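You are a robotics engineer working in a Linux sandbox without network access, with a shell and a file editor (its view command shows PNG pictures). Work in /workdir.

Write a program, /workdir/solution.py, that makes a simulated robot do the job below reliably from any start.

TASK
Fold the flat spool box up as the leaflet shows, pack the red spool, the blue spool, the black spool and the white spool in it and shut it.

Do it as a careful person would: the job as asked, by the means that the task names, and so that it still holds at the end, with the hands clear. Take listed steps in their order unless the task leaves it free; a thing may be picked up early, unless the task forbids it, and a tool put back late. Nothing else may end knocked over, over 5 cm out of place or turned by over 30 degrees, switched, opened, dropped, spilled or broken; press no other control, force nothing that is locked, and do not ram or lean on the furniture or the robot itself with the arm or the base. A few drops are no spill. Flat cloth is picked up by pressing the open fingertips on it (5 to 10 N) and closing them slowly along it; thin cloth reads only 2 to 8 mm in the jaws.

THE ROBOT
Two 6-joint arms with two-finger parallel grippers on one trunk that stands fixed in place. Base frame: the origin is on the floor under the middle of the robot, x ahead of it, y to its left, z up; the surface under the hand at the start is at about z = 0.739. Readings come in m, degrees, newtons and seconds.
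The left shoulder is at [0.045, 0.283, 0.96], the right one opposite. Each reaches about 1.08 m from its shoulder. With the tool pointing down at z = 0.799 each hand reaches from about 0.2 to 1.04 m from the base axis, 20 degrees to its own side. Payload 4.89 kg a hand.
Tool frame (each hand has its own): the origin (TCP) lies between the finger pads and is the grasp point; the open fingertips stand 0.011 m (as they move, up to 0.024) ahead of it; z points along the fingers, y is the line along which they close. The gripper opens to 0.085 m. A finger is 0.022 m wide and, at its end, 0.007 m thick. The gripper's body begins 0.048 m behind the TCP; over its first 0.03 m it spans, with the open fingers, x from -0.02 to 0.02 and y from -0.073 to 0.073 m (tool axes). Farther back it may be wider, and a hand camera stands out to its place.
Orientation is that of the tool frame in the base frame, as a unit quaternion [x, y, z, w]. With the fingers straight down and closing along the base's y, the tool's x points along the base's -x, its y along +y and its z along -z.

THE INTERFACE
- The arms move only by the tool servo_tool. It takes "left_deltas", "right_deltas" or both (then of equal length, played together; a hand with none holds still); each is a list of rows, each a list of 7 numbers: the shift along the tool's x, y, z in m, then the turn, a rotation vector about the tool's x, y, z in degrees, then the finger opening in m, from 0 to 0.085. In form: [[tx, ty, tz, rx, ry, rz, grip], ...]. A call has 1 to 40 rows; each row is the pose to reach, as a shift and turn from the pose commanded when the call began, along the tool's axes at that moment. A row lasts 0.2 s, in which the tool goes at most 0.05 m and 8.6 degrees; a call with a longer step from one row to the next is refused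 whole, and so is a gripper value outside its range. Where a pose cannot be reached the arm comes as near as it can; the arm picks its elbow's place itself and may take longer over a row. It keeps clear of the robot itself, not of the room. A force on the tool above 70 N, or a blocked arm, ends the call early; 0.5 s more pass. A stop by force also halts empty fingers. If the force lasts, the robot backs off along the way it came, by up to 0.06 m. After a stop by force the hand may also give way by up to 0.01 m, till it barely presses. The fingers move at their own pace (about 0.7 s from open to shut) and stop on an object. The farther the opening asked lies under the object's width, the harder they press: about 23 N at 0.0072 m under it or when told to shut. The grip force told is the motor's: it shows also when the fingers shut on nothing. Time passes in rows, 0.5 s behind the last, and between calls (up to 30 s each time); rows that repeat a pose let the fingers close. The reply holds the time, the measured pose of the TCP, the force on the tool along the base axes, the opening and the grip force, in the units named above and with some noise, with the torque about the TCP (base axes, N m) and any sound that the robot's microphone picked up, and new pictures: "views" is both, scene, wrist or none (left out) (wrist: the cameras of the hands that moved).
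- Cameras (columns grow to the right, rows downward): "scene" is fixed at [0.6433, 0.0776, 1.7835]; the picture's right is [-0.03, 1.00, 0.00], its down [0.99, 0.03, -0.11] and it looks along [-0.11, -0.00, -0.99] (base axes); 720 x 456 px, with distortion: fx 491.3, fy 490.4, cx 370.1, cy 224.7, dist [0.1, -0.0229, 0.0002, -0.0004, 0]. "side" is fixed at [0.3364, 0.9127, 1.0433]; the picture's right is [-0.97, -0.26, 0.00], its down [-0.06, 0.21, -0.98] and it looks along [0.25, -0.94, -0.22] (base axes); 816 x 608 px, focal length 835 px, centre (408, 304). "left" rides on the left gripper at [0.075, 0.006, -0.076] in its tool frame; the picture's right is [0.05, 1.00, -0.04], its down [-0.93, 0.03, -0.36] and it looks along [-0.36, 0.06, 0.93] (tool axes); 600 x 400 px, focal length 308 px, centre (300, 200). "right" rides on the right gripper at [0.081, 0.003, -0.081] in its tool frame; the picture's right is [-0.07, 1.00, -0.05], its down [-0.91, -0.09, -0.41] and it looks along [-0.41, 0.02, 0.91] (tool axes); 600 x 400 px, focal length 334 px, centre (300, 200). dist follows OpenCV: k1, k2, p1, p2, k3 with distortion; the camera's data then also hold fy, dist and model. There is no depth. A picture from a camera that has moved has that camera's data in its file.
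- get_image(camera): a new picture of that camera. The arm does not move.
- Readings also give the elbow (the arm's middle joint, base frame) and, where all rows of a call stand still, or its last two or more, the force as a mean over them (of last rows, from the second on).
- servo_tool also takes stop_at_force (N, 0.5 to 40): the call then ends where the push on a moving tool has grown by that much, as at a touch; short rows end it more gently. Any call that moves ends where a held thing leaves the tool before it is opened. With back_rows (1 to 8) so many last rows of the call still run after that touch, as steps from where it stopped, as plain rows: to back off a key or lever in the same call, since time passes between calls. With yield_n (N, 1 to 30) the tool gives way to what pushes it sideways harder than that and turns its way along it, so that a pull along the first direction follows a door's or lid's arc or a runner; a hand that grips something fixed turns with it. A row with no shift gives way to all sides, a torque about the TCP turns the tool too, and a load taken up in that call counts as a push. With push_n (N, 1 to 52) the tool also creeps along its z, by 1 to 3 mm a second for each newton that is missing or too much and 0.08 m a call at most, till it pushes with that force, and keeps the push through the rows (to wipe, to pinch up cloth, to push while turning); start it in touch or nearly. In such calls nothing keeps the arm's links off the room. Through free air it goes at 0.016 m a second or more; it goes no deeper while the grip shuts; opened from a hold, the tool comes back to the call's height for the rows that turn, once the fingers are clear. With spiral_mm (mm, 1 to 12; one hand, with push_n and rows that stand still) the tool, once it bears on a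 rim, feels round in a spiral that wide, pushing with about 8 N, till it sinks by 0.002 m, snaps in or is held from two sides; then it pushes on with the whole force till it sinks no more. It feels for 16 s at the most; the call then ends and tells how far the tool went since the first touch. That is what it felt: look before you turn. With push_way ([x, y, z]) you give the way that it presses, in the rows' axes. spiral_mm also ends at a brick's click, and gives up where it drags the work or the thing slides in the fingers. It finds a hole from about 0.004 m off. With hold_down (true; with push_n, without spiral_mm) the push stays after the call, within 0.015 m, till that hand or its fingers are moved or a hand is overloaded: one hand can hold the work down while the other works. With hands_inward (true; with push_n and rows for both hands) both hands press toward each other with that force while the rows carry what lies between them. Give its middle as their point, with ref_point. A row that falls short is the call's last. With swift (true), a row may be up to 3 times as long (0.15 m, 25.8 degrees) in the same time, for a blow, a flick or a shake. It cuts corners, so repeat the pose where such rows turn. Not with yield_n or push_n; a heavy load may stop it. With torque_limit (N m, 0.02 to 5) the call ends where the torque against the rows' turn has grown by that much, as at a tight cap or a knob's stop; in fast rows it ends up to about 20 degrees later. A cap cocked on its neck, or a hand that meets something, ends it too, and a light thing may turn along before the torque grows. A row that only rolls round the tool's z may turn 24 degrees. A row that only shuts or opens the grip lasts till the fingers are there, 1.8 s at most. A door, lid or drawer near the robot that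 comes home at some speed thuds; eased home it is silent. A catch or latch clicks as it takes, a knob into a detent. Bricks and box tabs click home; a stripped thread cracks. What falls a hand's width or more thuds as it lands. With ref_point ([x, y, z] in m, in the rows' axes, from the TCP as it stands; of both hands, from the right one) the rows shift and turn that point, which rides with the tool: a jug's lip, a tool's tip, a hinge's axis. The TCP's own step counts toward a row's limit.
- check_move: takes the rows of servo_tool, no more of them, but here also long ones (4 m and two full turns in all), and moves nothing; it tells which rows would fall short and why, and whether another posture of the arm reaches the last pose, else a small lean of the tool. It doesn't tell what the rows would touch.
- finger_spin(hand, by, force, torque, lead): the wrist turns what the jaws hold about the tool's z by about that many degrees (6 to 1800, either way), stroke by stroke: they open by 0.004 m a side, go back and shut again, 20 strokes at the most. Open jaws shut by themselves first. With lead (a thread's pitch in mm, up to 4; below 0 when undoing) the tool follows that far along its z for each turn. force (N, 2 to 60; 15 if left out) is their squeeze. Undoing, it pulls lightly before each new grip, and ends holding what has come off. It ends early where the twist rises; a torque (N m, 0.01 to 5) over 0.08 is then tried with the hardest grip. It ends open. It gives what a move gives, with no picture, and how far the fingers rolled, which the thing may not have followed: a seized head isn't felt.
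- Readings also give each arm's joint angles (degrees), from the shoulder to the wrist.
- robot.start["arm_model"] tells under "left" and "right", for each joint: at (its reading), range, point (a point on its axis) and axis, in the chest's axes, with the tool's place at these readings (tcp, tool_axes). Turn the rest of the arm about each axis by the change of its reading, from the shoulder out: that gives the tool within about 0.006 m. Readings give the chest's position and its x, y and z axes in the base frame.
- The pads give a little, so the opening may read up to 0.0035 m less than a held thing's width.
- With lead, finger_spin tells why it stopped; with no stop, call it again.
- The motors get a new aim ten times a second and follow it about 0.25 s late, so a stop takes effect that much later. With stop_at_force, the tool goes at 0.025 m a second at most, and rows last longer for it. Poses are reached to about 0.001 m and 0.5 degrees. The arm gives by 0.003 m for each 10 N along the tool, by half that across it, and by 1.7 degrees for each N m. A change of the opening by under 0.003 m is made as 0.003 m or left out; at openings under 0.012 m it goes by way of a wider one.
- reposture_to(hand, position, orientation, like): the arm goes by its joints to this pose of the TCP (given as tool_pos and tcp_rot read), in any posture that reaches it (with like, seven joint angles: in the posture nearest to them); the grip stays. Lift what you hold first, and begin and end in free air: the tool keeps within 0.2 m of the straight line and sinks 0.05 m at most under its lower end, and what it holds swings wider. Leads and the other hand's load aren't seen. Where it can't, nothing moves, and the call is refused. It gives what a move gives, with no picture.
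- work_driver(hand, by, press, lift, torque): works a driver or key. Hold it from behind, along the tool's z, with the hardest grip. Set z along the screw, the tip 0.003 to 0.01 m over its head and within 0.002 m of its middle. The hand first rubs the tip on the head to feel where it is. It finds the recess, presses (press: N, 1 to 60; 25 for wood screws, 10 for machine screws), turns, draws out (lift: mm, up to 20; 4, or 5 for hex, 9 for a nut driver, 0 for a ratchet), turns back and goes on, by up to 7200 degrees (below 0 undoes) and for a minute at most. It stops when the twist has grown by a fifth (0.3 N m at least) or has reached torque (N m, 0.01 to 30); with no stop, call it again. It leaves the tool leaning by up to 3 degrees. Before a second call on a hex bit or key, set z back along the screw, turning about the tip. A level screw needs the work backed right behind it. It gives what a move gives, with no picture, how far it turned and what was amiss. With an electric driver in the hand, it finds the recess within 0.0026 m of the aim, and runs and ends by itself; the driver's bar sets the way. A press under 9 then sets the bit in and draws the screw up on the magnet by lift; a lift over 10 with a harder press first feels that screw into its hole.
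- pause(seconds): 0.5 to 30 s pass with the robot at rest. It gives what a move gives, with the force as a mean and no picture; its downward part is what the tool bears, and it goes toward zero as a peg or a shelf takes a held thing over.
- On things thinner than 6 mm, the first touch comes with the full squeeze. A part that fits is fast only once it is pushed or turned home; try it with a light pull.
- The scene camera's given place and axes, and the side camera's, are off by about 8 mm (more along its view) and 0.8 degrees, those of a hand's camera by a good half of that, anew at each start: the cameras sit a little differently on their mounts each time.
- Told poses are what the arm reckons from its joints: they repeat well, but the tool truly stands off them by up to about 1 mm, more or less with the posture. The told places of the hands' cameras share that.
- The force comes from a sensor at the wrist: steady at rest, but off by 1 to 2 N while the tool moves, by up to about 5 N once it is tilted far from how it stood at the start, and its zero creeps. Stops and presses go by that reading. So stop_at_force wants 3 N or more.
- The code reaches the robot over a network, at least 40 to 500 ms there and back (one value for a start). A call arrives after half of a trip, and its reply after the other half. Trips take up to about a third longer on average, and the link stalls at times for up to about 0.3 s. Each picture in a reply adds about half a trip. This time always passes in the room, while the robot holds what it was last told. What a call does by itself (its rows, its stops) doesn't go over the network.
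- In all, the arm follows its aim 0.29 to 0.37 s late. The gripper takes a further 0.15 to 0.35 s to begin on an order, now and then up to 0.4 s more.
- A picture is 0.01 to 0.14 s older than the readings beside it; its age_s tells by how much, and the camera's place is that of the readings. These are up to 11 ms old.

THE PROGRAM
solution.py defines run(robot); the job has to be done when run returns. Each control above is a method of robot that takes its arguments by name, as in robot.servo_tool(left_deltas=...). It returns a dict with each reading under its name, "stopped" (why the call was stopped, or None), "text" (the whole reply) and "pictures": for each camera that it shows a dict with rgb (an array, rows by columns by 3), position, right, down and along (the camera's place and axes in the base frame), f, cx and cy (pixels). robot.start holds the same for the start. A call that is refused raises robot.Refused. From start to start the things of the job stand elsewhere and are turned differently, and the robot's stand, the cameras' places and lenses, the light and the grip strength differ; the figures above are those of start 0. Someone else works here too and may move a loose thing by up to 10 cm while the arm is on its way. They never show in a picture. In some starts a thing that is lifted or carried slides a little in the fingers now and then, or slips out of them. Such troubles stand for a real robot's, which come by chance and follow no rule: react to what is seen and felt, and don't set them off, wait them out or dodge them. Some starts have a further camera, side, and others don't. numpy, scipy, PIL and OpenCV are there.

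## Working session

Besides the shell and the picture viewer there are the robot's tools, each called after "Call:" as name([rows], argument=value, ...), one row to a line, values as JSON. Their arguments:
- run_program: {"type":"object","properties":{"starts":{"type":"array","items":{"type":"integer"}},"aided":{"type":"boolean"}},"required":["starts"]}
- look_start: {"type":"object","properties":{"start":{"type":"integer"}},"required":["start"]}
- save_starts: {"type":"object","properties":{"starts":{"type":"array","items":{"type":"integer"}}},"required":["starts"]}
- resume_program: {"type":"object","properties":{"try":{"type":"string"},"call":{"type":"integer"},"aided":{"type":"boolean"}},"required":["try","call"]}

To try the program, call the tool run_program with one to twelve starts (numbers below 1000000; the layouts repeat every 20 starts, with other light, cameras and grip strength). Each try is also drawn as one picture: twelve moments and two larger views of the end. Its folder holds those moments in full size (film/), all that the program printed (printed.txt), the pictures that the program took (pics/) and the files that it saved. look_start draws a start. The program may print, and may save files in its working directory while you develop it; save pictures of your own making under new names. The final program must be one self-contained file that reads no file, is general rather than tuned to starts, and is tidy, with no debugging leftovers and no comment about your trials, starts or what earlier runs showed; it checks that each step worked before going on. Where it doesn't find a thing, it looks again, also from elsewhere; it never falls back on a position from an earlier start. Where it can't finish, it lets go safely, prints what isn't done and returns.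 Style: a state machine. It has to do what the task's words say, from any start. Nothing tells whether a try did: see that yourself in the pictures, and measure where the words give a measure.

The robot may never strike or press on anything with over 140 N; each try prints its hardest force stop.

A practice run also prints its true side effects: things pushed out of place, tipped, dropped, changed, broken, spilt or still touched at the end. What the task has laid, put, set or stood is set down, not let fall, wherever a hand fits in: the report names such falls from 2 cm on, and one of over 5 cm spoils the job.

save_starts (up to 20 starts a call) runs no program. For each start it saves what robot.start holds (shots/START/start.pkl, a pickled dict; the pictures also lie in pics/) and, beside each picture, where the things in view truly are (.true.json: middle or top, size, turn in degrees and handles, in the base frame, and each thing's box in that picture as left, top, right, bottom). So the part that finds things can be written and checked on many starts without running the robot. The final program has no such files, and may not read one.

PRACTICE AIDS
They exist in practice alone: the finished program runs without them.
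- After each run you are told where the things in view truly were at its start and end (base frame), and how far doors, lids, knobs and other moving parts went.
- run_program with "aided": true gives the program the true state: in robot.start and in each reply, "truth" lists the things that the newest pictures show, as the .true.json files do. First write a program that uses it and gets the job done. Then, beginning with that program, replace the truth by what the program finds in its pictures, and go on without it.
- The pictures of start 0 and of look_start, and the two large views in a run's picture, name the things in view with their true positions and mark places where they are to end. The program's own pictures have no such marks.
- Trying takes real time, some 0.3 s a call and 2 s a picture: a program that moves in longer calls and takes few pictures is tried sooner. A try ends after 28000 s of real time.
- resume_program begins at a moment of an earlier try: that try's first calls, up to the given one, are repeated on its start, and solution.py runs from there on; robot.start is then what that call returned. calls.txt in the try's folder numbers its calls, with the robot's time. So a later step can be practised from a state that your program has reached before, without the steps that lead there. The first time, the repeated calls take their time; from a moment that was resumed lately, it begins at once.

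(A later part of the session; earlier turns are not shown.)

```bash
cd /workdir && cat src/p6_job.py; cat dev/build.py dev/ed.py
```

```text
# ------------------------------------------------------------------------------------------------
# The job
# ------------------------------------------------------------------------------------------------

ROUGH_TABLE_Z = 739.0
HOME = {hand: Pose(vec(450, 500 * side, 300), DOWN, OPEN) for hand, side in ARM_SIDE.items()}
POSE_SLACK = {"x": 8, "y": 8, "yaw": 2}
FRONT_VIEW = viewpoint(vec(-25, -90, 280), vec(0, -65, 0))
EAR_VIEW = viewpoint(vec(-25, -45, 250), vec(0, -25, 0))
BACK_VIEW = viewpoint(vec(-25, 180, 300), vec(0, 160, 0))
LID_VIEW = viewpoint(vec(-25, 230, 400), vec(0, 110, 0))
FLAP_VIEW = viewpoint(vec(-25, -70, 330), vec(0, 80, 0))
SHUT_VIEW = viewpoint(vec(-25, 300, 270), vec(0, 60, 0))
LOOKOUTS = ((580, (450, 170)), (660, (380, 140)), (520, (540, 250)), (720, (500, 200)))
NEST_MIDDLE = vec(0, 2)
NESTS = [NEST_MIDDLE + (x, y) for y in (35, -35) for x in (-35, 35)]
GRASP_HEIGHT = 4.0
ROLLED = dict.fromkeys(("front", "rim", "inner"), 90)
LID_STAGES = ((90, 90), (90, 80), (90, 70), (80, 50), (50, 45), (36, 4))
TRIES = 4


def lid_folds(back, lid):
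    """The folds of a lid that is partly shut; near the end the sides hold its wings upright."""
    return {"back": back, "lid": lid, **{("wing", s): 87 if back + lid > 155 else 58 for s in (FAR, NEAR)}}


def tries(done, complaint):
    """Count off attempts until `done()` holds."""
    for attempt in range(TRIES + 1):
        if done():
            return
        if attempt == TRIES:
            raise Trouble(complaint)
        yield attempt


class State(Enum):
    SURVEY = "find the box and the spools"
    CLEAR = "move the spools out of the way"
    PLACE = "lay the flat box square to the robot"
    SIDES = "fold the sides up"
    FRONT_EARS = "fold the front ears in"
    FRONT_WALL = "raise the front wall"
    ROLL = "roll the inner wall over and lock its tabs"
    BACK_EARS = "fold the back ears in"
    BACK_WALL = "raise the back wall"
    WINGS = "fold the lid's wings"
    FLAP = "fold the lid's flap"
    PACK = "pack the spools"
    SHUT = "shut the lid"
    DONE = "done"


class Job:
    """One method for each state.  Each looks, does what is missing, checks it and returns the next state."""

    def __init__(self, robot):
        self.arms = Arms(robot)
        self.belief = first_belief(ROUGH_TABLE_Z)
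        self.palettes = {}
        self.table = None
        self.spools = {}
        self.lookouts = cycle(LOOKOUTS)
        self.holder = None
        self.carrier = self.picked_at = None

    @property
    def lid_hand(self):
        return "left" if self.belief["side"] > 0 else "right"

    @property
    def front_hand(self):
        return "right" if self.belief["side"] > 0 else "left"

    def use_table_frame(self):
        self.arms.frame = Frame(z=self.belief["z"])

    def use_box_frame(self):
        self.arms.frame = box_frame(self.belief)

    def go_home(self, *hands):
        frame = self.arms.frame
        self.use_table_frame()
        away = [hand for hand in hands if norm(self.arms.goal(hand) - HOME[hand].tip) > 20]
        if away:
            self.arms.travel({hand: [self.arms.above(hand, 240), HOME[hand]] for hand in away})
        if self.holder in hands:
            self.holder = None
        self.arms.frame = frame

    # Looking

    def view(self, camera):
        return self.arms.view(camera).sort_pixels(self.palettes[camera])

    def overview(self):
        """Pictures of the whole table from the scene camera and from both hands, each time from elsewhere."""
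        x, ys = next(self.lookouts)
        self.go_home(*HANDS)
        self.use_table_frame()
        views = [self.arms.view("scene")]
        for y in ys:
            self.arms.travel({hand: [Pose(vec(x, side * y, 330), aim(vec(-0.2, 0, -1)), OPEN)]
                              for hand, side in ARM_SIDE.items()})
            views += [self.arms.view(hand) for hand in HANDS]
        return views

    def note_spools(self, views):
        self.spools = name_spools([spool for view in views for spool in find_spools(view, self.belief)])

    def look(self, hand, pose, *guesses):
        """Look at the box from `pose`.  The guesses are other ways in which it may be folded than believed."""
        self.use_box_frame()
        pose = self.arms.reachable(hand, pose)
        if norm(self.arms.goal(hand) - pose.tip) > 15:
            self.arms.hop(hand, min(pose.tip[2], 230), pose)
        view = self.view(hand)
        slack = {**POSE_SLACK, **{name: 1.0 for name, *_ in PANELS if self.belief[name]},
                 **{fold: 10 for guess in guesses for fold in guess}}
        fits = [fit_box([view], {**self.belief, **guess}, slack, 8) for guess in ({}, *guesses)]
        belief, _ = max(fits, key=lambda fit: fit[1] + 8 * (fit is fits[0]))
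        if outline_seen(view, belief) < 0.45:
            raise Trouble("the box is not where it was")
        self.belief = belief
        self.use_box_frame()
        return view

    def angle(self, hand, pose, fold, *guesses):
        self.look(hand, pose, *({fold: guess} for guess in guesses if self.belief[fold]))
        return self.belief[fold]

    def expect(self, fold, angle):
        """Note the angle at which a fold is about to be left.  Returns the one that it has now."""
        now, self.belief[fold] = self.belief[fold], angle
        return now

    def height_of(self, fold):
        return by_panel(box_corners(self.belief))[fold][:, 2].max() - self.belief["z"] - CARD

    def look_again(self):
        """Find the box and the spools anew, wherever they are now."""
        views = [view.sort_pixels(self.palettes[view.camera]) for view in self.overview()]
        self.go_home(*HANDS)
        tints = {camera: palette[0] for camera, palette in self.palettes.items()}
        rough = find_box(views, self.belief, tints, self.belief["yaw"] + np.arange(-90, 91, 5))
        fits = [fit_box(views, start, {"x": 30, "y": 30, "yaw": 8}) for start in (self.belief, rough) if start]
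        self.belief = max(fits, key=lambda fit: fit[1])[0]
        self.note_spools(views)

    # Handling

    def hold(self, hand):
        """Press the box's floor on the table with this hand, which leans out of the other's way."""
        self.use_box_frame()
        if self.holder == hand:
            return
        at_lid = hand == self.lid_hand
        self.go_home(self.front_hand if at_lid else self.lid_hand)
        self.look(hand, BACK_VIEW if at_lid else FRONT_VIEW)
        y, lean = (55, 25) if at_lid else (-5, -20)
        self.arms.hop(hand, 120, Pose(vec(0, y, 14), aim(vec(0, -sin(lean), -cos(lean))), 0))
        if not self.arms.touch(hand, -18 * EZ):
            raise Trouble("the box's floor was not felt")
        self.arms.shift(hand, 0 * EZ, rest=5, push_n=35, push_way=-EZ, hold_down=True)
        self.holder = hand

    def raise_lip(self, hand, pose, leaf, push, angle, folds):
        """Bend a flat leaf till a finger can get under its edge.  `folds` is how it should look then."""
        for attempt in tries(lambda: self.height_of(list(folds)[-1]) > 5, "an edge does not come off the table"):
            bend_lip(self.arms, hand, leaf, push + 2 * attempt, angle)
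            self.belief.update(folds)
            self.look(hand, pose, dict.fromkeys(folds, 0))

    def other_spools(self, colour):
        return [spool for name, spool in self.spools.items() if name != colour]

    def grasp_axes(self, colour, place):
        obstacles = self.other_spools(colour)
        if self.belief["front"] > 45:
            walls = box_frame(self.belief).to_base(rectangle(-SIDE_X, SIDE_X, -EAR_Y, WALL_Y))
            obstacles += [(point[:2], CARD) for point in walls]
        return self.table.grasp_axes(self.spools[colour]._replace(place=place), obstacles)

    def spot_spool(self, hand, colour):
        """Hover over a spool, following it if it was moved."""
        for height in (100, 100, 200, 100, 100):
            place, here = self.spools[colour].place, self.arms.goal(hand)
            via = Pose(vec(self.table.way(hand, here[:2], place)[19], here[2]), self.grasp_axes(colour, place), OPEN)
            self.arms.hop(hand, 100, *(self.arms.above(hand, height, via._replace(tip=tip))
                                       for tip in (via.tip, vec(place, 0))))
            seen = recognise(colour, find_spools(self.view(hand), self.belief, place, (170, 170), 1.0), self.spools)
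            if seen:
                self.spools[colour] = seen
                if norm(seen.place - place) < 30 and height == 100:
                    return seen
        del self.spools[colour]
        raise Trouble(f"the {colour} spool is not where it was")

    def holds(self, hand, colour):
        return abs(self.arms.gap(hand) - 2 * self.spools[colour].radius + 1) < 5.5

    def grasp_spool(self, hand, colour):
        self.use_table_frame()
        for _ in range(TRIES):
            place, radius, *_ = self.spot_spool(hand, colour)
            self.arms.travel({hand: [Pose(vec(place, 75), self.grasp_axes(colour, place), 2 * (radius + GRASP_PLAY)),
                                     Pose(vec(place, WALL_HEIGHT + 8))]})
            self.arms.touch(hand, vec(place, GRASP_HEIGHT) - self.arms.goal(hand))
            if self.arms.goal(hand)[2] < SPOOL_HEIGHT / 2:
                self.arms.shift(hand, 0 * EZ, gap=2 * radius - 12, rest=3)
                if self.holds(hand, colour):
                    self.carrier, self.picked_at = hand, Pose(vec(place, 0), self.arms.aimed[hand][1])
                    return
                self.arms.shift(hand, 0 * EZ, gap=2 * (radius + GRASP_PLAY), rest=2)
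        raise Trouble(f"the {colour} spool could not be grasped")

    def carry_spool(self, colour, goal, axes):
        """Carry the grasped spool to `goal`, low over the table.  False if it slipped out."""
        others = self.other_spools(colour)
        way = self.table.way(self.carrier, self.spools[colour].place, goal, others)
        height = GRASP_HEIGHT + 14
        if any(norm(way - spool.place).min() < 75 for spool in others):
            height = 2 * SPOOL_HEIGHT + 3
        if self.belief["front"] > 45 and self.table.lack(to_box(self.belief), way, 50).any():
            height = WALL_HEIGHT + SPOOL_HEIGHT + 3
        lifted = Pose(vec(way[0], height))
        return self.carry_through(colour, lifted, lifted, Pose(vec(way[19], height)), Pose(vec(goal, height), axes))

    def carry_through(self, colour, *poses):
        self.use_table_frame()
        arrived = self.arms.go(self.carrier, *poses, pace=25)
        self.spools[colour] = self.spools[colour]._replace(place=self.arms.tip(self.carrier)[:2])
        if not self.holds(self.carrier, colour):
            print(f"The {colour} spool slipped out of the fingers.")
            self.release()
            return False
        if not arrived:
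            raise Trouble(f"the {colour} spool was stopped on its way")
        return True

    def release(self):
        hand, self.carrier = self.carrier, None
        self.arms.shift(hand, 0.5 * EZ, gap=max(self.arms.gap(hand), 50) + 10, rest=2)
        self.arms.travel({hand: [Pose(vec(self.arms.goal(hand)[:2], 80))]})

    def set_down(self):
        """Lower the carried spool till it stands.  If something is under it, take it back instead."""
        arms, hand = self.arms, self.carrier
        arms.touch(hand, (1 - arms.goal(hand)[2]) * EZ)
        if arms.goal(hand)[2] > SPOOL_HEIGHT + 2:
            arms.hop(hand, 80, nudged(self.picked_at, 70 * EZ))
            arms.touch(hand, -69 * EZ)
            self.release()
            raise Trouble("something stands where the spool was to go")
        self.release()

    def let_go(self):
        """Set down what is held and take both hands clear."""
        self.use_table_frame()
        if self.carrier:
            with suppress(Trouble):
                self.set_down()
        for hand in sorted(HANDS, key=lambda hand: hand == self.holder):
            if self.arms.goal(hand)[2] < 230:
                back = -self.arms.measured(hand)[1][:, 2]
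                with suppress(Trouble):
                    self.arms.shift(hand, 5 * back, gap=max(self.arms.gap(hand), 12), rest=2)
                    self.arms.shift(hand, 60 * back, pace=15)
        self.go_home(*HANDS)

    # The states

    def survey(self):
        views = self.overview()
        cameras = ("scene",) + HANDS

        def of(camera):
            return [view for view in views if view.camera == camera]

        def calibrate(slack, reach):
            self.palettes = {camera: (tints[camera], card_tint(of(camera), self.belief)) for camera in cameras}
            for view in views:
                view.sort_pixels(self.palettes[view.camera])
            for camera in cameras:
                spread = vec(8, 8, 12, 0.8, 0.8, 0.8, 0.8) * (1 if camera == "scene" else 0.6)
                slack.update(zip(mount_keys(camera), spread))
            self.belief, support = fit_box(views, self.belief, slack, reach)
            if support < 60 * len(views):
                raise Trouble("the outline that was seen is not that of the box")

        self.belief = {**first_belief(ROUGH_TABLE_Z), "x": BEST_PLACE[0]}
        tints = {camera: table_tint(of(camera), self.belief) for camera in cameras}
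        rough = find_box(views, self.belief, tints, range(0, 360, 5))
        if rough is None:
            views += self.overview()[1:]
            rough = find_box(views, self.belief, tints, range(0, 360, 5))
        if rough is None:
            raise Trouble("the flat box was not found")
        self.belief = rough
        calibrate({"x": 20, "y": 20, "z": 8, "yaw": 5, "scale": 0.03}, 20)
        middle = vec(box_frame(self.belief).to_base(BALANCE_POINT)[:2], 0)
        for hand, other in (HANDS, HANDS[::-1]):
            self.go_home(other)
            side = ARM_SIDE[hand]
            for eye, roll in (((0, 0, 300), 80), ((-110, 0, 230), 0), ((0, 120 * side, 300), 0), ((0, 0, 300), -70)):
                pose = viewpoint(middle + eye, middle, turn(EZ, roll * side) @ -EX)
                self.arms.travel({hand: [self.arms.reachable(hand, pose)]})
                views.append(self.arms.view(hand))
        calibrate({"x": 10, "y": 10, "z": 8, "yaw": 3, "scale": 0.03}, 12)
        self.belief["side"] = 1 if cos(self.belief["yaw"]) >= 0 else -1
        self.table = TableMap(views, self.belief)
        self.note_spools(views[:5])
        return State.CLEAR

    def clear(self):
        side = self.belief["side"]
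        spool_room = self.table.spool_room(self.table.blank_route(self.belief), side)
        for _ in range(3 * TRIES):
            self.need_spools()
            in_the_way = [name for name, spool in self.spools.items() if self.table.lack(spool_room, [spool.place], 5)[0]]
            if not in_the_way:
                return State.PLACE
            colour = min(in_the_way, key=lambda name: side * self.spools[name].place[1])
            start = self.spools[colour].place
            hand, other = self.front_hand, self.lid_hand
            if reach_left(hand, start) < min(0, reach_left(other, start)):
                hand, other = other, hand
            spots = [self.table.spool_spot(free, start, {hand, self.front_hand}, self.other_spools(colour))
                     for free in (spool_room, to_box(self.belief) - SPOOL_RADII[-1])[:1 + (hand == self.lid_hand)]]
            goal = next((spot for spot in spots if spot is not None), None)
            if goal is None:
                raise Trouble("there is no room for the spools")
            self.go_home(other)
            self.grasp_spool(hand, colour)
            if self.carry_spool(colour, goal, self.grasp_axes(colour, goal)):
                self.set_down()
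        raise Trouble("the spools do not stay out of the way")

    def need_spools(self):
        for colour in SPOOLS:
            if colour not in self.spools:
                raise Trouble(f"the {colour} spool was not found")

    def place(self):
        route = self.table.blank_route(self.belief)
        if len(route) == 1:
            return State.SIDES
        self.go_home(*HANDS)
        self.use_box_frame()
        arms, frame = self.arms, self.arms.frame
        far_is_left = frame.axes[1, 0] > -0.15 * self.belief["side"]
        hands = dict(zip((FAR, NEAR), HANDS if far_is_left else HANDS[::-1]))
        axes = aim(-EZ, -EX * np.sign(frame.axes[0, 0]))
        half_span = SIDE_EDGE_X + FINGER_HALF_WIDTH
        for s, hand in hands.items():
            arms.hop(hand, 120, Pose(vec(s * (half_span + 4), CARRY_GRIP_Y, 30), axes, OPEN))
            arms.touch(hand, -32 * EZ)
        arms.move({hand: [Pose(arms.goal(hand))] for hand in HANDS}, rest=6, push_n=7, hands_inward=True)
        held = {hand: arms.goal(hand) for hand in HANDS}
        if abs(norm(arms.tip("left") - arms.tip("right")) - 2 * half_span + 2) > 5:
            raise Trouble("the flat box is not between the hands")
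        paths = {hand: [] for hand in HANDS}
        for pose, lift in [(pose, 5) for pose in route] + [(route[-1], 1)]:
            there = box_frame({**self.belief, **dict(zip(("x", "y", "yaw"), pose))})
            for hand in HANDS:
                tip = frame.from_base(there.to_base(held[hand] + lift * EZ))
                paths[hand].append(Pose(tip, frame.axes.T @ there.axes @ axes))
        if not arms.move(paths, pace=10, rest=2):
            raise Trouble("the flat box was lost on the way")
        self.belief.update(zip(("x", "y", "yaw"), route[-1]))
        self.use_box_frame()
        arms.move({hand: [Pose(arms.goal(hand) + 6 * s * EX)] for s, hand in hands.items()}, pace=3)
        arms.travel({hand: [Pose(arms.goal(hand) + 100 * EZ)] for hand in HANDS})
        self.go_home(self.front_hand)
        self.look(self.lid_hand, BACK_VIEW)
        if len(self.table.blank_route(self.belief)) > 1:
            raise Trouble("the flat box did not come along")
        return State.SIDES

    def sides(self):
        self.hold(self.lid_hand)
        hand = self.front_hand
        for s in (FAR, NEAR):
            fold = "side", s
            for attempt in tries(lambda: self.angle(hand, FRONT_VIEW, fold, 50, 12) > 80, "a side does not stay up"):
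                self.raise_lip(hand, FRONT_VIEW, SIDE_LEAF[s], 17, 32, {fold: 12})
                fold_side(self.arms, hand, s, self.expect(fold, 87), 160 + 4 * attempt)
                self.belief.update({("front ear", s): -15, ("back ear", s): -15})
        return State.FRONT_EARS

    def fold_ears(self, hand, pose, name, end):
        def folded():
            view = self.look(hand, pose)
            if self.belief[name, s] > 0:
                self.belief[name, s] = ear_angle(view, self.belief, (name, s))
            return self.belief[name, s] > 72

        for s in (FAR, NEAR):
            for attempt in tries(folded, f"a {name} does not stay folded in"):
                self.expect((name, s), 85)
                fold_ear(self.arms, hand, s, end, 147 + 2 * attempt)

    def front_ears(self):
        self.hold(self.lid_hand)
        self.fold_ears(self.front_hand, EAR_VIEW, "front ear", -1)
        return State.FRONT_WALL

    def front_wall(self):
        self.hold(self.lid_hand)
        hand = self.front_hand
        for _ in tries(lambda: self.angle(hand, FRONT_VIEW, "front", 25, 3) > 30, "the front wall does not come up"):
            self.raise_lip(hand, FRONT_VIEW, INNER_LEAF, 14, 44, {"front": 3, "rim": 12, "inner": 1})
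            raise_front(self.arms, hand, self.expect("front", 46))
        return State.ROLL

    def roll(self):
        def rolled():
            self.look(hand, FRONT_VIEW, {"front": 52, "rim": 55, "inner": 30}, {"front": 46, "rim": 14, "inner": 1})
            return self.belief["front"] > 80

        self.hold(self.lid_hand)
        hand = self.front_hand
        for _ in tries(rolled, "the inner wall does not stay rolled over"):
            self.arms.clicks = 0
            roll_front(self.arms, hand, self.expect("front", 90))
            self.belief.update({**ROLLED, **{(name, s): 90 for name in ("side", "front ear") for s in (FAR, NEAR)}})
        for attempt in tries(lambda: self.arms.clicks >= 2, "the tabs do not click home"):
            press_rim(self.arms, hand, (0, 45, -45, 0)[attempt])
        if not rolled():
            raise Trouble("the front wall came open again")
        self.belief.update(ROLLED)
        return State.BACK_EARS

    def back_ears(self):
        self.hold(self.front_hand)
        self.fold_ears(self.lid_hand, BACK_VIEW, "back ear", 1)
        return State.BACK_WALL

    def back_wall(self):
        self.hold(self.front_hand)
        hand = self.lid_hand
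        for _ in tries(lambda: self.angle(hand, LID_VIEW, "back", 20, 0) > 30, "the back wall does not come up"):
            self.raise_lip(hand, BACK_VIEW, FLAP_LEAF, 15, 40, {"flap": 17})
            raise_back(self.arms, hand, self.expect("back", 38))
        return State.WINGS

    def wings(self):
        self.hold(self.front_hand)
        hand = self.lid_hand
        for s in (FAR, NEAR):
            fold = "wing", s
            for _ in tries(lambda: self.angle(hand, LID_VIEW, fold, 25, 0) > 40, "a wing of the lid does not fold"):
                fold_wing(self.arms, hand, s, self.belief["back"], self.expect(fold, 55), 100)
        return State.FLAP

    def flap(self):
        hand = self.lid_hand
        for _ in tries(lambda: self.belief["flap"] > 75, "the lid's flap does not fold"):
            self.hold(self.front_hand)
            fold_flap(self.arms, hand, self.belief["back"], self.belief["flap"])
            crimp_flap(self.arms, hand, self.belief["back"], 152)
            self.go_home(hand)
            self.holder = None
            self.belief.update(lid=4, flap=92)
            self.angle(self.front_hand, FLAP_VIEW, "flap", 60, 20)
        return State.PACK

    def in_box_frame(self, spool):
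        return box_frame(self.belief).from_base(vec(spool.place, 0))[:2]

    def packed(self):
        """The colours of the spools that are seen in the box, each in a corner."""
        view = self.look(self.lid_hand, LID_VIEW)
        sightings = [spool for spool in find_spools(view, self.belief, self.arms.frame.origin[:2], (125, 125), 1.0)
                     if np.abs(self.in_box_frame(spool)).max() < 62]
        inside = {colour: seen for colour in self.spools if (seen := recognise(colour, sightings, self.spools))}
        self.spools.update(inside)
        return {colour for colour, spool in inside.items() if np.abs(self.in_box_frame(spool) - NEST_MIDDLE).min() > 29}

    def pack(self):
        self.need_spools()
        self.go_home(self.front_hand)
        for colour in SPOOLS:
            for _ in tries(lambda: colour in self.packed(), f"the {colour} spool is not in the box"):
                self.pack_spool(self.front_hand, colour)
                self.use_box_frame()
                self.arms.hop(self.front_hand, 100, Pose(vec(0, -200, 120)))
        return State.SHUT

    def pack_spool(self, hand, colour):
        def over(place):
            frame = box_frame(self.belief)
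            axes = aim(-EZ, vec(-1, -np.sign(np.prod(nest - NEST_MIDDLE)), 0))
            return Pose(vec(frame.to_base(vec(place, 0))[:2], WALL_HEIGHT + SPOOL_HEIGHT + 3), frame.tool_axes(axes))

        taken = [self.in_box_frame(spool) for spool in self.other_spools(colour)]
        nest = max(NESTS, key=lambda nest: min(60, norm(taken - nest).min()))
        door = vec(nest[0], -WALL_Y - 75)
        self.grasp_spool(hand, colour)
        if self.carry_spool(colour, over(door).tip[:2], over(door).axes):
            self.look(self.lid_hand, LID_VIEW)
            if self.carry_through(colour, over(door), over(door), over(nest)):
                self.set_down()

    def shut(self):
        def is_shut():
            if self.belief["lid"] < 15:
                self.look(self.lid_hand, LID_VIEW)
            else:
                self.look(self.lid_hand, SHUT_VIEW, *(lid_folds(*pair) for pair in LID_STAGES))
            return self.height_of("lid") < WALL_HEIGHT + 4

        for _ in tries(is_shut, "the lid does not stay shut"):
            back, lid = self.belief["back"], self.belief["lid"]
            if back + lid < 155:
                self.belief.update(lid_folds(90, 72))
                lower_lid(self.arms, {FAR: self.lid_hand, NEAR: self.front_hand}, back, lid)
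            tuck_flap(self.arms, self.lid_hand, self.front_hand, self.belief["flap"])
            self.belief.update(lid_folds(90, 90))
            self.go_home(self.front_hand)
        self.go_home(self.lid_hand)
        return State.DONE

    def recover(self, state):
        """Take stock after a setback.  Returns the state to go on from."""
        self.let_go()
        if state is State.SURVEY:
            return state
        self.look_again()
        return State.CLEAR if self.belief["side", FAR] < 5 else state


def run(robot):
    job = Job(robot)
    state, setbacks, shaken = State.SURVEY, Counter(), False
    while state is not State.DONE and setbacks[state] < TRIES:
        try:
            if shaken:
                state, shaken = job.recover(state), False
            state = getattr(job, state.name.lower())()
        except (Trouble, robot.Refused) as trouble:
            print(f"While trying to {state.value}: {trouble}")
            setbacks[state] += 1
            shaken = True
    if state is State.DONE:
        print("The box is folded, packed and shut.")
        return
    try:
        job.let_go()
    except (Trouble, robot.Refused) as trouble:
        print(f"The hands could not be taken fully clear: {trouble}")
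    states = list(State)
    print("Not done: " + "; ".join(step.value for step in states[states.index(state):-1]))
"""build.py [final] [stop=state] [troubles=n] [resume=try:call]"""
import sys,glob,pickle,zlib,base64
A=dict((a.split('=')+[1])[:2] for a in sys.argv[1:])
s=''.join(open(f).read() for f in sorted(glob.glob('/workdir/src/p*.py')))
if 'final' not in A:
    D={k:(int(v) if k=='troubles' else v) for k,v in A.items()}
    if 'resume' in A:
        t,n=A['resume'].split(':'); P=pickle.load(open(f'/workdir/runs/{t}/dev.pkl','rb')); d=P['states'][int(n)]
        for f in sorted(glob.glob(f"/workdir/runs/*_{t.split('_')[1]}/dev.pkl")):
            Q=pickle.load(open(f,'rb'))
            if 'table' in Q: d['table']=Q['table']
        D.update(resume=d['state'],n=int(n),data=base64.b64encode(zlib.compress(pickle.dumps(d))).decode())
    s+=f'\nDEV={D!r}\n'+open('/workdir/dev/hook.py').read()
compile(s,'solution.py','exec'); open('/workdir/solution.py','w').write(s)
def sub(f,a,b,n=1):
    s=open(f).read(); assert s.count(a)>=1,(f,a); assert n==0 or s.count(a)==n,(f,a,s.count(a)); open(f,'w').write(s.replace(a,b))
def between(f,a,b,new):
    s=open(f).read(); i=s.index(a); j=s.index(b,i) if b else len(s); open(f,'w').write(s[:i]+new+s[j:])
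H,M,V,T,A,F,J=['/workdir/src/'+n for n in('p0_head.py','p1_model.py','p2_vision.py','p3_table.py','p4_arms.py','p5_folds.py','p6_job.py')]
```

```bash
cd /workdir && cat dev/hook.py dev/sum.py dev/core.py; ls runs | tail -30; cat src/p2_vision.py
```

```text
# ---- dev hook
import pickle, base64, zlib, traceback, inspect
np.set_printoptions(precision=1,suppress=True,linewidth=200)
_NAMES={'front':'front wall','rim':'wall top','inner':'inner wall','back':'back wall','lid':'lid','flap':'lid flap'}
def _tp(T):
    M={('flat spool box','centre'):0,('left side','pivot'):-81.5,('right side','pivot'):81.5,('front wall','pivot'):-86.6j,('back wall','pivot'):86.6j}
    flat=lambda n:abs(T.get(n,{'now':9})['now'])<2
    if flat('back wall'): M.update({('lid','pivot'):125.7j,('lid flap','pivot'):288.6j,('left lid wing','pivot'):-77.1+207.2j,('right lid wing','pivot'):77.1+207.2j})
    if flat('front wall'): M.update({('wall top','pivot'):-125.6j})
    K=[k for k in M if k[0] in T]
    A=np.array([M[k] for k in K]); B=np.array([T[k[0]][k[1]][:2] for k in K])@[1000,1000j]
    a=np.angle(np.sum((B-B.mean())*np.conj(A-A.mean()))+57**2*np.exp(1j*np.radians(T['flat spool box']['yaw']))); c=B.mean()-A.mean()*np.exp(1j*a)
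    return np.array([c.real,c.imag,np.degrees(a)])
class _Spy:
    def __init__(s,r): s.r=r; s.start=r.start; s.Refused=r.Refused; s.n=DEV.get('n',0); s.T={}; s.log=open('log.txt','w'); s.job=None; s.t=0
    def __getattr__(s,name):
        def f(**kw):
            r=getattr(s.r,name)(**kw); s.n+=1; s.t=r.get('t',s.t)
            if r.get('truth'): s.T={t['name'].replace('flat spool box ',''):t for t in r['truth']}
            st=[x for x in inspect.stack(0)[1:7] if x.function not in('move','go','shift','travel','hop','pause','touch','view')]
            hs=[h for h in HANDS if h+'_deltas' in kw or name=='pause']; F=s.job.arms.frame; o=f"{s.n} {s.t:.0f} {st[0].function} {name[:3]}"
            for h in hs:
                R=Rotation.from_quat(r[h+'_tcp_rot']).as_matrix(); g=1000*r[h+'_opening']
                o+=f" {h[0]}{F.from_base(1000*np.array(r[h+'_tool_pos'])+R[:,2]*tip_ahead(g))} F{np.array(r[h+'_ft_force'])@F.axes} g{g:.1f}"
            if s.job.holder and s.job.holder not in hs and name!='get_image': o+=f" H{(np.array(r[s.job.holder+'_ft_force'])@F.axes).astype(int)}"
            X=[l[:150] for l in r['text'].split('\n') if not l.startswith(('left_','right_','chest','t:','left joints','right joints','stopped in row','stops so far'))]
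            print(' '.join(o.split()),(r.get('stopped') or '')[:60],X if X and name!='get_image' else '',file=s.log,flush=True)
            return r
        return f
_run=run; _look=Job.look; _init=Job.__init__; _fit=fit_box; _S={}; _D={'looks':[],'states':{}}
def fit_box(*a,**k):
    r=_fit(*a,**k); _S.setdefault('sup',[]).append(int(r[1])); return r
_os=outline_seen
def outline_seen(*a):
    r=_os(*a); _S.setdefault('sup',[]).append('c%.2f'%r); return r
def _cmp(j,tag):
    sp=j.arms.robot; T=sp.T; b=j.belief; o=f"{sp.n} {tag} sup{_S.pop('sup','')}"
    if 'flat spool box' in T:
        tp=_tp(T); o+=f" err{vec(box_frame(b).from_base(vec(tp[:2],0))[:2],wrap(tp[2]-b['yaw']))}"
    o+=f" at{vec(b['x'],b['y'],b['yaw'])}"
    for n,*_ in PANELS:
        tn=_NAMES.get(n) if isinstance(n,str) else ('right ' if n[1]*b['side']>0 else 'left ')+n[0].replace('wing','lid wing')
        t=T[tn]['now'] if tn in T else np.nan; old=_S.get(n,(0,0))
        if abs(b[n]-old[0])>1.5 or abs(t-old[1])>1.5:
            o+=f" {n if isinstance(n,str) else n[0].replace(' ear','E')+'+-'[n[1]<0]}={b[n]:.0f}"+(f"/{t:.0f}" if t==t else ''); _S[n]=(b[n],t if t==t else old[1])
    print(' '.join(o.split()))
def _lk(j,*a,**k):
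    before=dict(j.belief)
    try: return _look(j,*a,**k)
    finally:
        _cmp(j,'look'); _D['looks'].append((j.arms.robot.n,before,a[2:],dict(j.belief),j.arms.robot.T))
Job.look=_lk
def _wrap(name):
    f=getattr(Job,name)
    def g(j):
        sp=j.arms.robot
        if DEV.get('resume'):
            st=DEV.pop('resume'); d=pickle.loads(zlib.decompress(base64.b64decode(DEV['data'])))
            j.belief,j.palettes,j.holder=d['belief'],d['palettes'],d['holder']; j.spools={k:Spool(*v[:3],k) for k,v in d['spools'].items()}; j.arms.aimed=d['aimed']
            j.table=TableMap.__new__(TableMap); j.table.to_edge,j.table.to_tall=[np.cumsum(a,1)/2. for a in d['table']]; j.use_box_frame()
            return State[st.upper()]
        if name==DEV.get('stop'): raise KeyboardInterrupt
        _S['k',name]=_S.get(('k',name),0)+1
        print(f"== {name} call {sp.n} t {sp.t:.0f}")
        _D['states'][sp.n]=dict(state=name,belief=dict(j.belief),palettes=j.palettes,holder=j.holder,spools={k:tuple(v) for k,v in j.spools.items()},aimed=dict(j.arms.aimed))
        try: r=f(j)
        except (Trouble,sp.Refused) as e:
            _S['bad']=_S.get('bad',0)+1
            if _S['bad']>=DEV.get('troubles',1): print('TROUBLE',sp.n,e); raise KeyboardInterrupt
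            raise
        if name=='survey':
            _cmp(j,'survey z%.1f s%.4f'%(j.belief['z'],j.belief['scale'])); print({k[:3]:(*map(int,v.place),round(float(v.score),2)) for k,v in j.spools.items()},j.table.blank_route(j.belief)[-1])
            _D['table']=[np.diff(np.round(np.clip(a,-200,200)*2),axis=1,prepend=0).astype(np.int16) for a in(j.table.to_edge,j.table.to_tall)]
        return r
    setattr(Job,name,g)
for _s in list(State)[:-1]: _wrap(_s.name.lower())
def _in(j,r): _init(j,r); r.job=j
Job.__init__=_in
def run(robot):
    sp=_Spy(robot)
    try: _run(sp)
    except KeyboardInterrupt: pass
    except Exception: print(traceback.format_exc()[-900:])
    print('end',sp.n,sp.t); pickle.dump(_D,open('dev.pkl','wb'))
    for c in ('side','scene'):
        try: robot.get_image(camera=c)
        except Exception: pass
    print('.'*3000)
"""sum.py [run number]: one short report per try"""
import sys,glob,re,numpy as np
n=sys.argv[1] if len(sys.argv)>1 else sorted(glob.glob('/workdir/runs/*'))[-1].split('/')[-1][:3]
for d in sorted(glob.glob(f'/workdir/runs/{n}_*')):
    L=[l.rstrip() for l in open(d+'/printed.txt') if not l.startswith('.....')]
    E=[np.array(m.split(),float) for l in L for m in re.findall(r'err\[(.*?)\]',l)]
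    first={}; bad=[]
    for l in L:
        for k,a,t in re.findall(r' ([\w+-]+)=(-?\d+)(?:/(-?\d+))?',l):
            if int(a)>30: first.setdefault(k,a+(f'/{t}' if t and abs(int(t)-int(a))>1 else ''))
            if t and abs(int(t)-int(a))>6 and k not in('rim','inner'): bad.append(f'{l.split()[0]}:{k}={a}/{t}')
    at=re.findall(r'at\[(.*?)\]',' '.join(L))
    print('###',d.split('/')[-1],'maxerr',np.abs(E).max(0) if E else '', 'cov',min(re.findall(r"'c(0\.\d\d)'",' '.join(L)) or ['']),'at',at[-1] if at else '',' '.join(f'{k}={v}' for k,v in first.items() if k not in('rim','inner')),*bad[:6])
    print('   ',' | '.join(l[:170] for l in L if not re.match(r'\d+ (look|survey)|==|\{',l)),'last',[l for l in L if l.startswith('==')][-1:])
    try:
        for l in open(d+'/log.txt'):
            m=re.search(r"stopped in row.*|\['.*",l)
            if m and not re.fullmatch(r"stopped in row \d+ \(\w+ hand\): the force on the tool change.{0,3}( \['heard: click(, click)?'\])?\s*",m[0]): print('     ',' '.join(l.split()[:3]),m[0][:190])
    except OSError: pass
import glob
for f in sorted(glob.glob('/workdir/src/p*.py')): exec(compile(open(f).read(),f,'exec'))
np.set_printoptions(precision=2,suppress=True,linewidth=200)
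import json,pickle,time,sys
from tr import *
def load(f):
    d=json.load(open(f[:-4]+'.json')); d['rgb']=cv2.imread(f)[...,::-1].copy(); return View(f[:-4].split('_')[-1],d)
def overlay(v,b,k=1):
    im=cv2.resize(v.rgb[...,::-1].astype(np.uint8),None,fx=k,fy=k)
    def px(p):
        return (cv2.projectPoints(np.column_stack([p/v.focal,np.ones(len(p))]),np.zeros(3),np.zeros(3),v.lens,v.distortion)[0][:,0]+.5)*k
    if v.edge is not None and len(v.edge):
        for p in px(v.edge): cv2.circle(im,tuple(map(int,p)),1,(0,0,255),-1)
    for p in px(np.clip(silhouette(v.ideal(b,box_corners(b)))[0],-700,700)): cv2.circle(im,tuple(map(int,p)),0,(0,255,0),-1)
    return im
def grid(ims,cols,f='/workdir/dev/m0.png',k=1):
    h=max(i.shape[0] for i in ims); w=max(i.shape[1] for i in ims); n=-(-len(ims)//cols)
    M=np.zeros((h*n,w*cols,3),np.uint8)
    for j,i in enumerate(ims): M[j//cols*h:j//cols*h+i.shape[0],j%cols*w:j%cols*w+i.shape[1]]=i
    cv2.imwrite(f,cv2.resize(M,None,fx=k,fy=k,interpolation=cv2.INTER_AREA))
def flatplot(V,b,f='/workdir/dev/m0.png',k=3.6):
    im=np.full((int(270*k),int(520*k),3),255,np.uint8); F=box_frame(b)
    px=lambda p:(int((p[1]+185)*k*16),int((p[0]+135)*k*16))
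    for n,_,_,_,P in PANELS: cv2.polylines(im,[np.array([px(p) for p in P[:len(P)//2]])],True,(0,0,0),1,cv2.LINE_AA,4)
    for j,v in enumerate(V):
        c,A=v.pose(b); r=np.column_stack([v.edge/v.focal,np.ones(len(v.edge))])@A.T
        n=v.edge_normal@A[:,:2].T; z=b['z']+3*((n[:,:2]*r[:,:2]).sum(1)>0)
        p=F.from_base(c+r*((z-c[2])/r[:,2])[:,None]); col=tuple(map(int,cv2.cvtColor(np.uint8([[[j*180//len(V),255,220]]]),cv2.COLOR_HSV2BGR)[0,0]))
        for q in p: cv2.circle(im,px(q),16,col,-1,cv2.LINE_AA,4)
    cv2.imwrite(f,im)
def true_pose(T):
    T={n.replace('flat spool box ',''):t for n,t in T.items()}
    M={('flat spool box','centre'):0,('left side','pivot'):-81.5,('right side','pivot'):81.5,('front wall','pivot'):-86.6j,('back wall','pivot'):86.6j}
    flat=lambda n:abs(T.get(n,{'now':9})['now'])<2
    if flat('back wall'): M.update({('lid','pivot'):125.7j,('lid','centre'):207.2j,('lid flap','pivot'):288.6j,('left lid wing','pivot'):-77.1+207.2j,('right lid wing','pivot'):77.1+207.2j})
    if flat('front wall'): M.update({('wall top','pivot'):-125.6j,('inner wall','pivot'):-132.1j})
    K=[k for k in M if k[0] in T]
    A=np.array([M[k] for k in K]); B=np.array([T[k[0]][k[1]][:2] for k in K])@[1000,1000j]
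    y=np.radians(T['flat spool box']['yaw'])
    a=np.angle(np.sum((B-B.mean())*np.conj(A-A.mean()))+57**2*np.exp(1j*y)); c=B.mean()-A.mean()*np.exp(1j*a)
    return np.array([c.real,c.imag,np.degrees(a)])
def pics(d): return [f for f in sorted(glob.glob(d+'/pics/*.png')) if '/000_' not in f]
def looks(d):
    """(call, view, belief before, args, belief after, truth) of each look of a try"""
    D=pickle.load(open(d+'/dev.pkl','rb')); pal=[s['palettes'] for s in D['states'].values()][-1]
    N=[int(l.split()[0]) for l in open(d+'/log.txt') if l.split()[3]=='get']; F=dict(zip(N,pics(d)))
    for n,b0,a,b1,T in D['looks']:
        if n in F:
            v=load(F[n]); v.file=F[n]; yield n,v.sort_pixels(pal[v.camera]),b0,a,b1,T
030_start16
031_start16
032_start16
033_start12
033_start17
033_start19
033_start4
033_start5
033_start7
034_start0
034_start1
034_start12
034_start17
034_start2
034_start3
034_start4
034_start5
034_start7
034_start8
035_start12
036_start10
036_start11
036_start21
036_start22
036_start23
036_start24
036_start28
036_start37
036_start6
036_start9
# ------------------------------------------------------------------------------------------------
# Seeing
# ------------------------------------------------------------------------------------------------

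def sample(image, pixels, outside=0):
    pixels = np.asarray(pixels, np.float32)
    grid = pixels.reshape(-1, pixels.shape[-2], 2)
    found = cv2.remap(image.astype(np.float32), grid, None, cv2.INTER_LINEAR, borderValue=(outside,) * 3)
    return found.reshape(pixels.shape[:-1] + image.shape[2:])


def tint_of(rgb):
    """Colour without brightness."""
    return (rgb + 2) / (rgb.sum(-1, keepdims=True) + 6)


def commonest(tints, radius=0.03):
    tints = tints[::max(1, len(tints) // 800)]
    alike = norm(tints[:, None] - tints) < radius
    return np.median(tints[alike[alike.sum(1).argmax()]], axis=0)


class View:
    """A picture with its camera.  `palette` holds the tints of table and card in this camera."""

    def __init__(self, camera, picture):
        self.camera = camera
        self.rgb = np.asarray(picture["rgb"], np.float32)
        self.smooth = cv2.GaussianBlur(self.rgb, (0, 0), 1.0)
        self.tint = tint_of(self.smooth)
        self.place = 1000 * np.asarray(picture["position"], float)
        u, _, v = np.linalg.svd(np.column_stack([picture[key] for key in ("right", "down", "along")]))
        self.axes = u @ v
        self.focal = picture["f"]
        self.lens = np.array([[self.focal, 0, picture["cx"] - 0.5],
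                              [0, picture.get("fy") or self.focal, picture["cy"] - 0.5], [0, 0, 1]])
        self.distortion = np.asarray(picture.get("dist", np.zeros(5)), float)
        self.palette = self.is_table = self.is_card = self.edge = self.edge_normal = None

    def pose(self, belief):
        error = np.array([belief[key] for key in mount_keys(self.camera)])
        return self.place + self.axes @ error[:3], self.axes @ turn(error[3:6], 1.0)

    def ideal(self, belief, points):
        """Base points in pixels from the picture's centre, as a lens without distortion shows them."""
        place, axes = self.pose(belief)
        local = (points - place) @ axes
        return self.focal * local[..., :2] / np.maximum(local[..., 2:], 5.0)

    def pixels(self, belief, points):
        x, y = np.moveaxis(np.clip(self.ideal(belief, points) / self.focal, -1.3, 1.3), -1, 0)
        k1, k2, p1, p2, k3 = self.distortion[:5]
        rr = x * x + y * y
        radial = 1 + rr * (k1 + rr * (k2 + rr * k3))
        bent = np.stack([x * radial + 2 * p1 * x * y + p2 * (rr + 2 * x * x),
                         y * radial + 2 * p2 * x * y + p1 * (rr + 2 * y * y)], -1)
        return bent * self.lens.diagonal()[:2] + self.lens[:2, 2]

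    def sort_pixels(self, palette):
        """Tell table from card, and find the points where the one borders on the other."""
        self.palette = table, card = palette
        gap = norm(card - table)
        share = ((self.tint - table) @ (card - table) / gap ** 2).astype(np.float32)
        astray = norm(self.tint - table - share[..., None] * (card - table))
        lit = self.smooth.sum(-1) > 45
        self.is_table = lit & (np.abs(share) < 0.3) & (astray < 0.05)
        self.is_card = lit & (astray < 0.04) & (np.abs((share - 1) * gap - 0.03) < 0.075)
        contours = cv2.findContours((share > 0.5).astype(np.uint8), cv2.RETR_LIST, cv2.CHAIN_APPROX_NONE)[0]
        points = np.vstack([np.zeros((1, 2))] + [c[::2, 0] for c in contours if len(c) > 40])
        soft = cv2.GaussianBlur(share, (0, 0), 1.2)
        normals = -unit(np.column_stack([sample(cv2.Sobel(soft, -1, *d), points) for d in ((1, 0), (0, 1))]))
        for _ in range(2):
            inner, here, outer = (sample(share, points + step * normals) for step in (-0.7, 0, 0.7))
            points = points + normals * np.clip(1.4 * (here - 0.5) / np.maximum(inner - outer, 0.01), -1, 1)[:, None]
        good = ((sample(self.is_card, points - 3 * normals) + sample(self.is_card, points - 6 * normals) > 0.9)
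                & (sample(self.is_table, points + 3 * normals) > 0.5) & (inner - outer > 0.12))
        self.edge = self.focal * cv2.undistortPoints(points[:, None], self.lens, self.distortion)[good, 0]
        self.edge_normal = normals[good]
        return self


def silhouette(corners):
    """Points along the outline of the projected box, their normals and the corners that they lie between."""
    hulls = []
    for panel in range(len(PANELS)):
        own = np.flatnonzero(PANEL_OF_CORNER == panel)
        hulls.append(own[cv2.convexHull(corners[own].astype(np.float32), returnPoints=False)[:, 0]])
    first, second = np.hstack(hulls), np.hstack([np.roll(hull, -1) for hull in hulls])
    run = corners[second] - corners[first]
    normals = unit(run[:, ::-1] * (1, -1))
    counts = np.clip(norm(run) / 3, 1, 150).astype(int)
    edge = np.repeat(np.arange(len(run)), counts)
    points = corners[first[edge]] + run[edge] * np.hstack([(np.arange(n) + 0.5) / n for n in counts])[:, None]
    beyond = (points + 1.5 * normals[edge]) @ normals.T - (corners[first] * normals).sum(1)
    starts = np.cumsum([0] + [len(hull) for hull in hulls[:-1]])
    free = np.maximum.reduceat(beyond, starts, axis=1).min(1) > 0.8
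    edge = edge[free]
    return points[free], normals[edge], first[edge], second[edge]


def fit_box(views, belief, slack, reach=16.0):
    """Fit the entries of `belief` that `slack` names, each within about its slack, to the card's edges.

    Returns the new belief and how many edge points bear it out.
    """
    keys = list(slack)
    spread = np.array([slack[key] for key in keys], float)
    prior = np.array([belief[key] for key in keys], float)
    moved = np.zeros(len(keys))

    def believed(change):
        return {**belief, **dict(zip(keys, prior + spread * change))}

    def match(trial):
        corners, pairs = box_corners(trial), []
        for view in views:
            points, normals, first, second = silhouette(view.ideal(trial, corners))
            weight = 2 * reach + 4
            distance, nearest = cKDTree(np.hstack([points, weight * normals])).query(
                np.hstack([view.edge, weight * view.edge_normal]))
            near = distance < 2 * reach + 2
            pairs.append((view.edge[near], first[nearest[near]], second[nearest[near]]))
        return pairs

    def misfit(trial, pairs):
        corners, errors = box_corners(trial), []
        for view, (edge, first, second) in zip(views, pairs):
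            seen = view.ideal(trial, corners)
            normals = unit((seen[second] - seen[first])[:, ::-1] * (1, -1))
            errors.append(((edge - seen[first]) * normals).sum(1) - trial[view.camera, 6])
        return np.hstack(errors)

    for reach in np.hstack([np.geomspace(reach, 1.0, 8), 1.0, 1.0]):
        pairs = match(believed(moved))
        errors = misfit(believed(moved), pairs)
        slopes = np.column_stack([(misfit(believed(moved + 1e-3 * step), pairs) - errors) / 1e-3
                                  for step in np.eye(len(keys))])
        weights = 1 / (1 + (errors / reach) ** 2) ** 2
        weighed = slopes.T * weights / reach ** 2
        moved -= np.linalg.solve(weighed @ slopes + np.eye(len(keys)), weighed @ errors + moved)
    return believed(moved), weights.sum()


def outline_seen(view, belief):
    """The share of the box's outline that the picture bears out."""
    points, normals, _, _ = silhouette(view.ideal(belief, box_corners(belief)))
    framed = (np.abs(points) < view.lens[:2, 2] - 5).all(1)
    if not framed.any() or not len(view.edge):
        return 0.0
    distance, _ = cKDTree(np.hstack([view.edge, 3 * view.edge_normal])).query(np.hstack([points, 3 * normals]))
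    return (distance[framed] < 3).mean()


def ear_angle(view, belief, ear):
    """An ear over the box's floor has no outline, but its cut edge stands out from the smooth card."""
    grey = np.log(view.rgb.sum(-1) + 30)
    detail = np.sqrt(np.abs(cv2.GaussianBlur(grey, (0, 0), 0.8) - cv2.GaussianBlur(grey, (0, 0), 3)))

    def evidence(angle):
        outline = by_panel(box_corners({**belief, ear: angle}))[ear].reshape(2, -1, 3).mean(0)
        edge = np.vstack([np.linspace(*outline[1:3], 20)[7:], np.linspace(*outline[2:4], 12)[:-1]])
        return sample(detail, view.pixels(belief, edge)).mean()

    return max(range(-30, 91, 2), key=evidence)
```

```bash
cd /workdir && for s in 22 23; do echo == $s; grep -n "==" runs/036_start$s/printed.txt | head -12; done; awk '$1>=127 && $1<=150' runs/036_start22/log.txt | cut -c1-260
```

```text
== 22
1:== survey call 0 t 0
4:== clear call 26 t 44
5:== place call 65 t 140
7:== sides call 77 t 175
15:== front_ears call 112 t 280
20:== front_wall call 127 t 324
24:== roll call 143 t 356
31:== roll call 225 t 525
== 23
1:== survey call 0 t 0
4:== clear call 26 t 41
5:== place call 63 t 125
7:== sides call 75 t 164
15:== front_ears call 110 t 266
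20:== front_wall call 125 t 308
24:== roll call 141 t 340
28:== back_ears call 165 t 387
34:== back_wall call 185 t 446
38:== wings call 203 t 492
43:== flap call 225 t 544
45:== pack call 243 t 597
127 324 look get  
128 326 look ser l[ 13. -79.7 164.9] F[-0.2 -0.3 0. ] g85.1 H[ 1 0 33]  
129 326 look get  
130 329 bend_lip ser l[ -1.1 -153.7 8.2] F[ 0. -0.8 -0.2] g40.0 H[ 1 0 33]  
131 330 bend_lip ser l[ -1.3 -153.8 3.4] F[-0.2 0.2 0.1] g40.0 H[ 1 0 33] stopped in row 1 (left hand): the force on the tool changed  
132 332 bend_lip ser l[ -0.5 -148. 3.1] F[ -1. -13.5 0.3] g41.3 H[ 0 1 34]  
133 335 bend_lip ser l[ -0.5 -134. 36.5] F[-1.4 -9.4 3.2] g41.3 H[ 0 2 33]  
134 338 bend_lip ser l[ -1. -152. 15.9] F[ 0.2 -1.1 -0.4] g40.0 H[ 0 1 34]  
135 341 look ser l[ 11.3 -77.4 164.8] F[-0.6 -1. -0.6] g85.1 H[-1 3 34]  
136 341 look get  
137 344 fork_under ser l[ 0.9 -154.4 15.9] F[ 0. -0.6 0.3] g39.7 H[-1 2 34]  
138 345 fork_under ser l[ -0.2 -154. 10.7] F[ 0. -1. -0.3] g39.7 H[-1 3 34]  
139 350 raise_front ser l[ -0.1 -67.2 39.8] F[ 0.1 -6. 2.7] g40.3 H[-1 3 34]  
140 352 raise_front ser l[ -0.2 -132.9 45. ] F[ 0.2 -1.5 0.2] g39.7 H[-1 3 34]  
141 354 raise_front ser l[ -0.5 -138.1 89.4] F[ 0.5 -1.7 -0.7] g39.7 H[ 0 3 34]  
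142 356 look ser l[ 12.5 -79.9 164.2] F[-0.7 -0.2 -1.1] g85.1 H[-1 1 34]  
143 356 look get  
144 356 look get  
145 360 roll_front ser l[ -0.9 -209.2 1.9] F[-0.3 -0.8 -0.3] g33.6 H[ 0 2 34]  
146 362 roll_front ser l[ 0.2 -116. 70.1] F[-0.1 -0.7 -0.7] g33.6 H[ 1 2 33]  
147 368 roll_front ser l[ 0.4 -75.9 41.3] F[-0.8 -0.1 -0.3] g33.6 H[ 0 2 34]  
148 372 roll_front ser l[ 0.1 -75.3 4.6] F[ 0.8 -0.7 2.6] g33.6 H[-1 0 34]  
149 374 roll_front ser l[ -0.2 -73. 4.1] F[ 0. -1.4 1.5] g28.2 H[-1 0 34]  
150 375 roll_front ser l[ 0.1 -74.7 4.2] F[-0.2 1. 2.1] g25.0 H[-1 0 34]  
```

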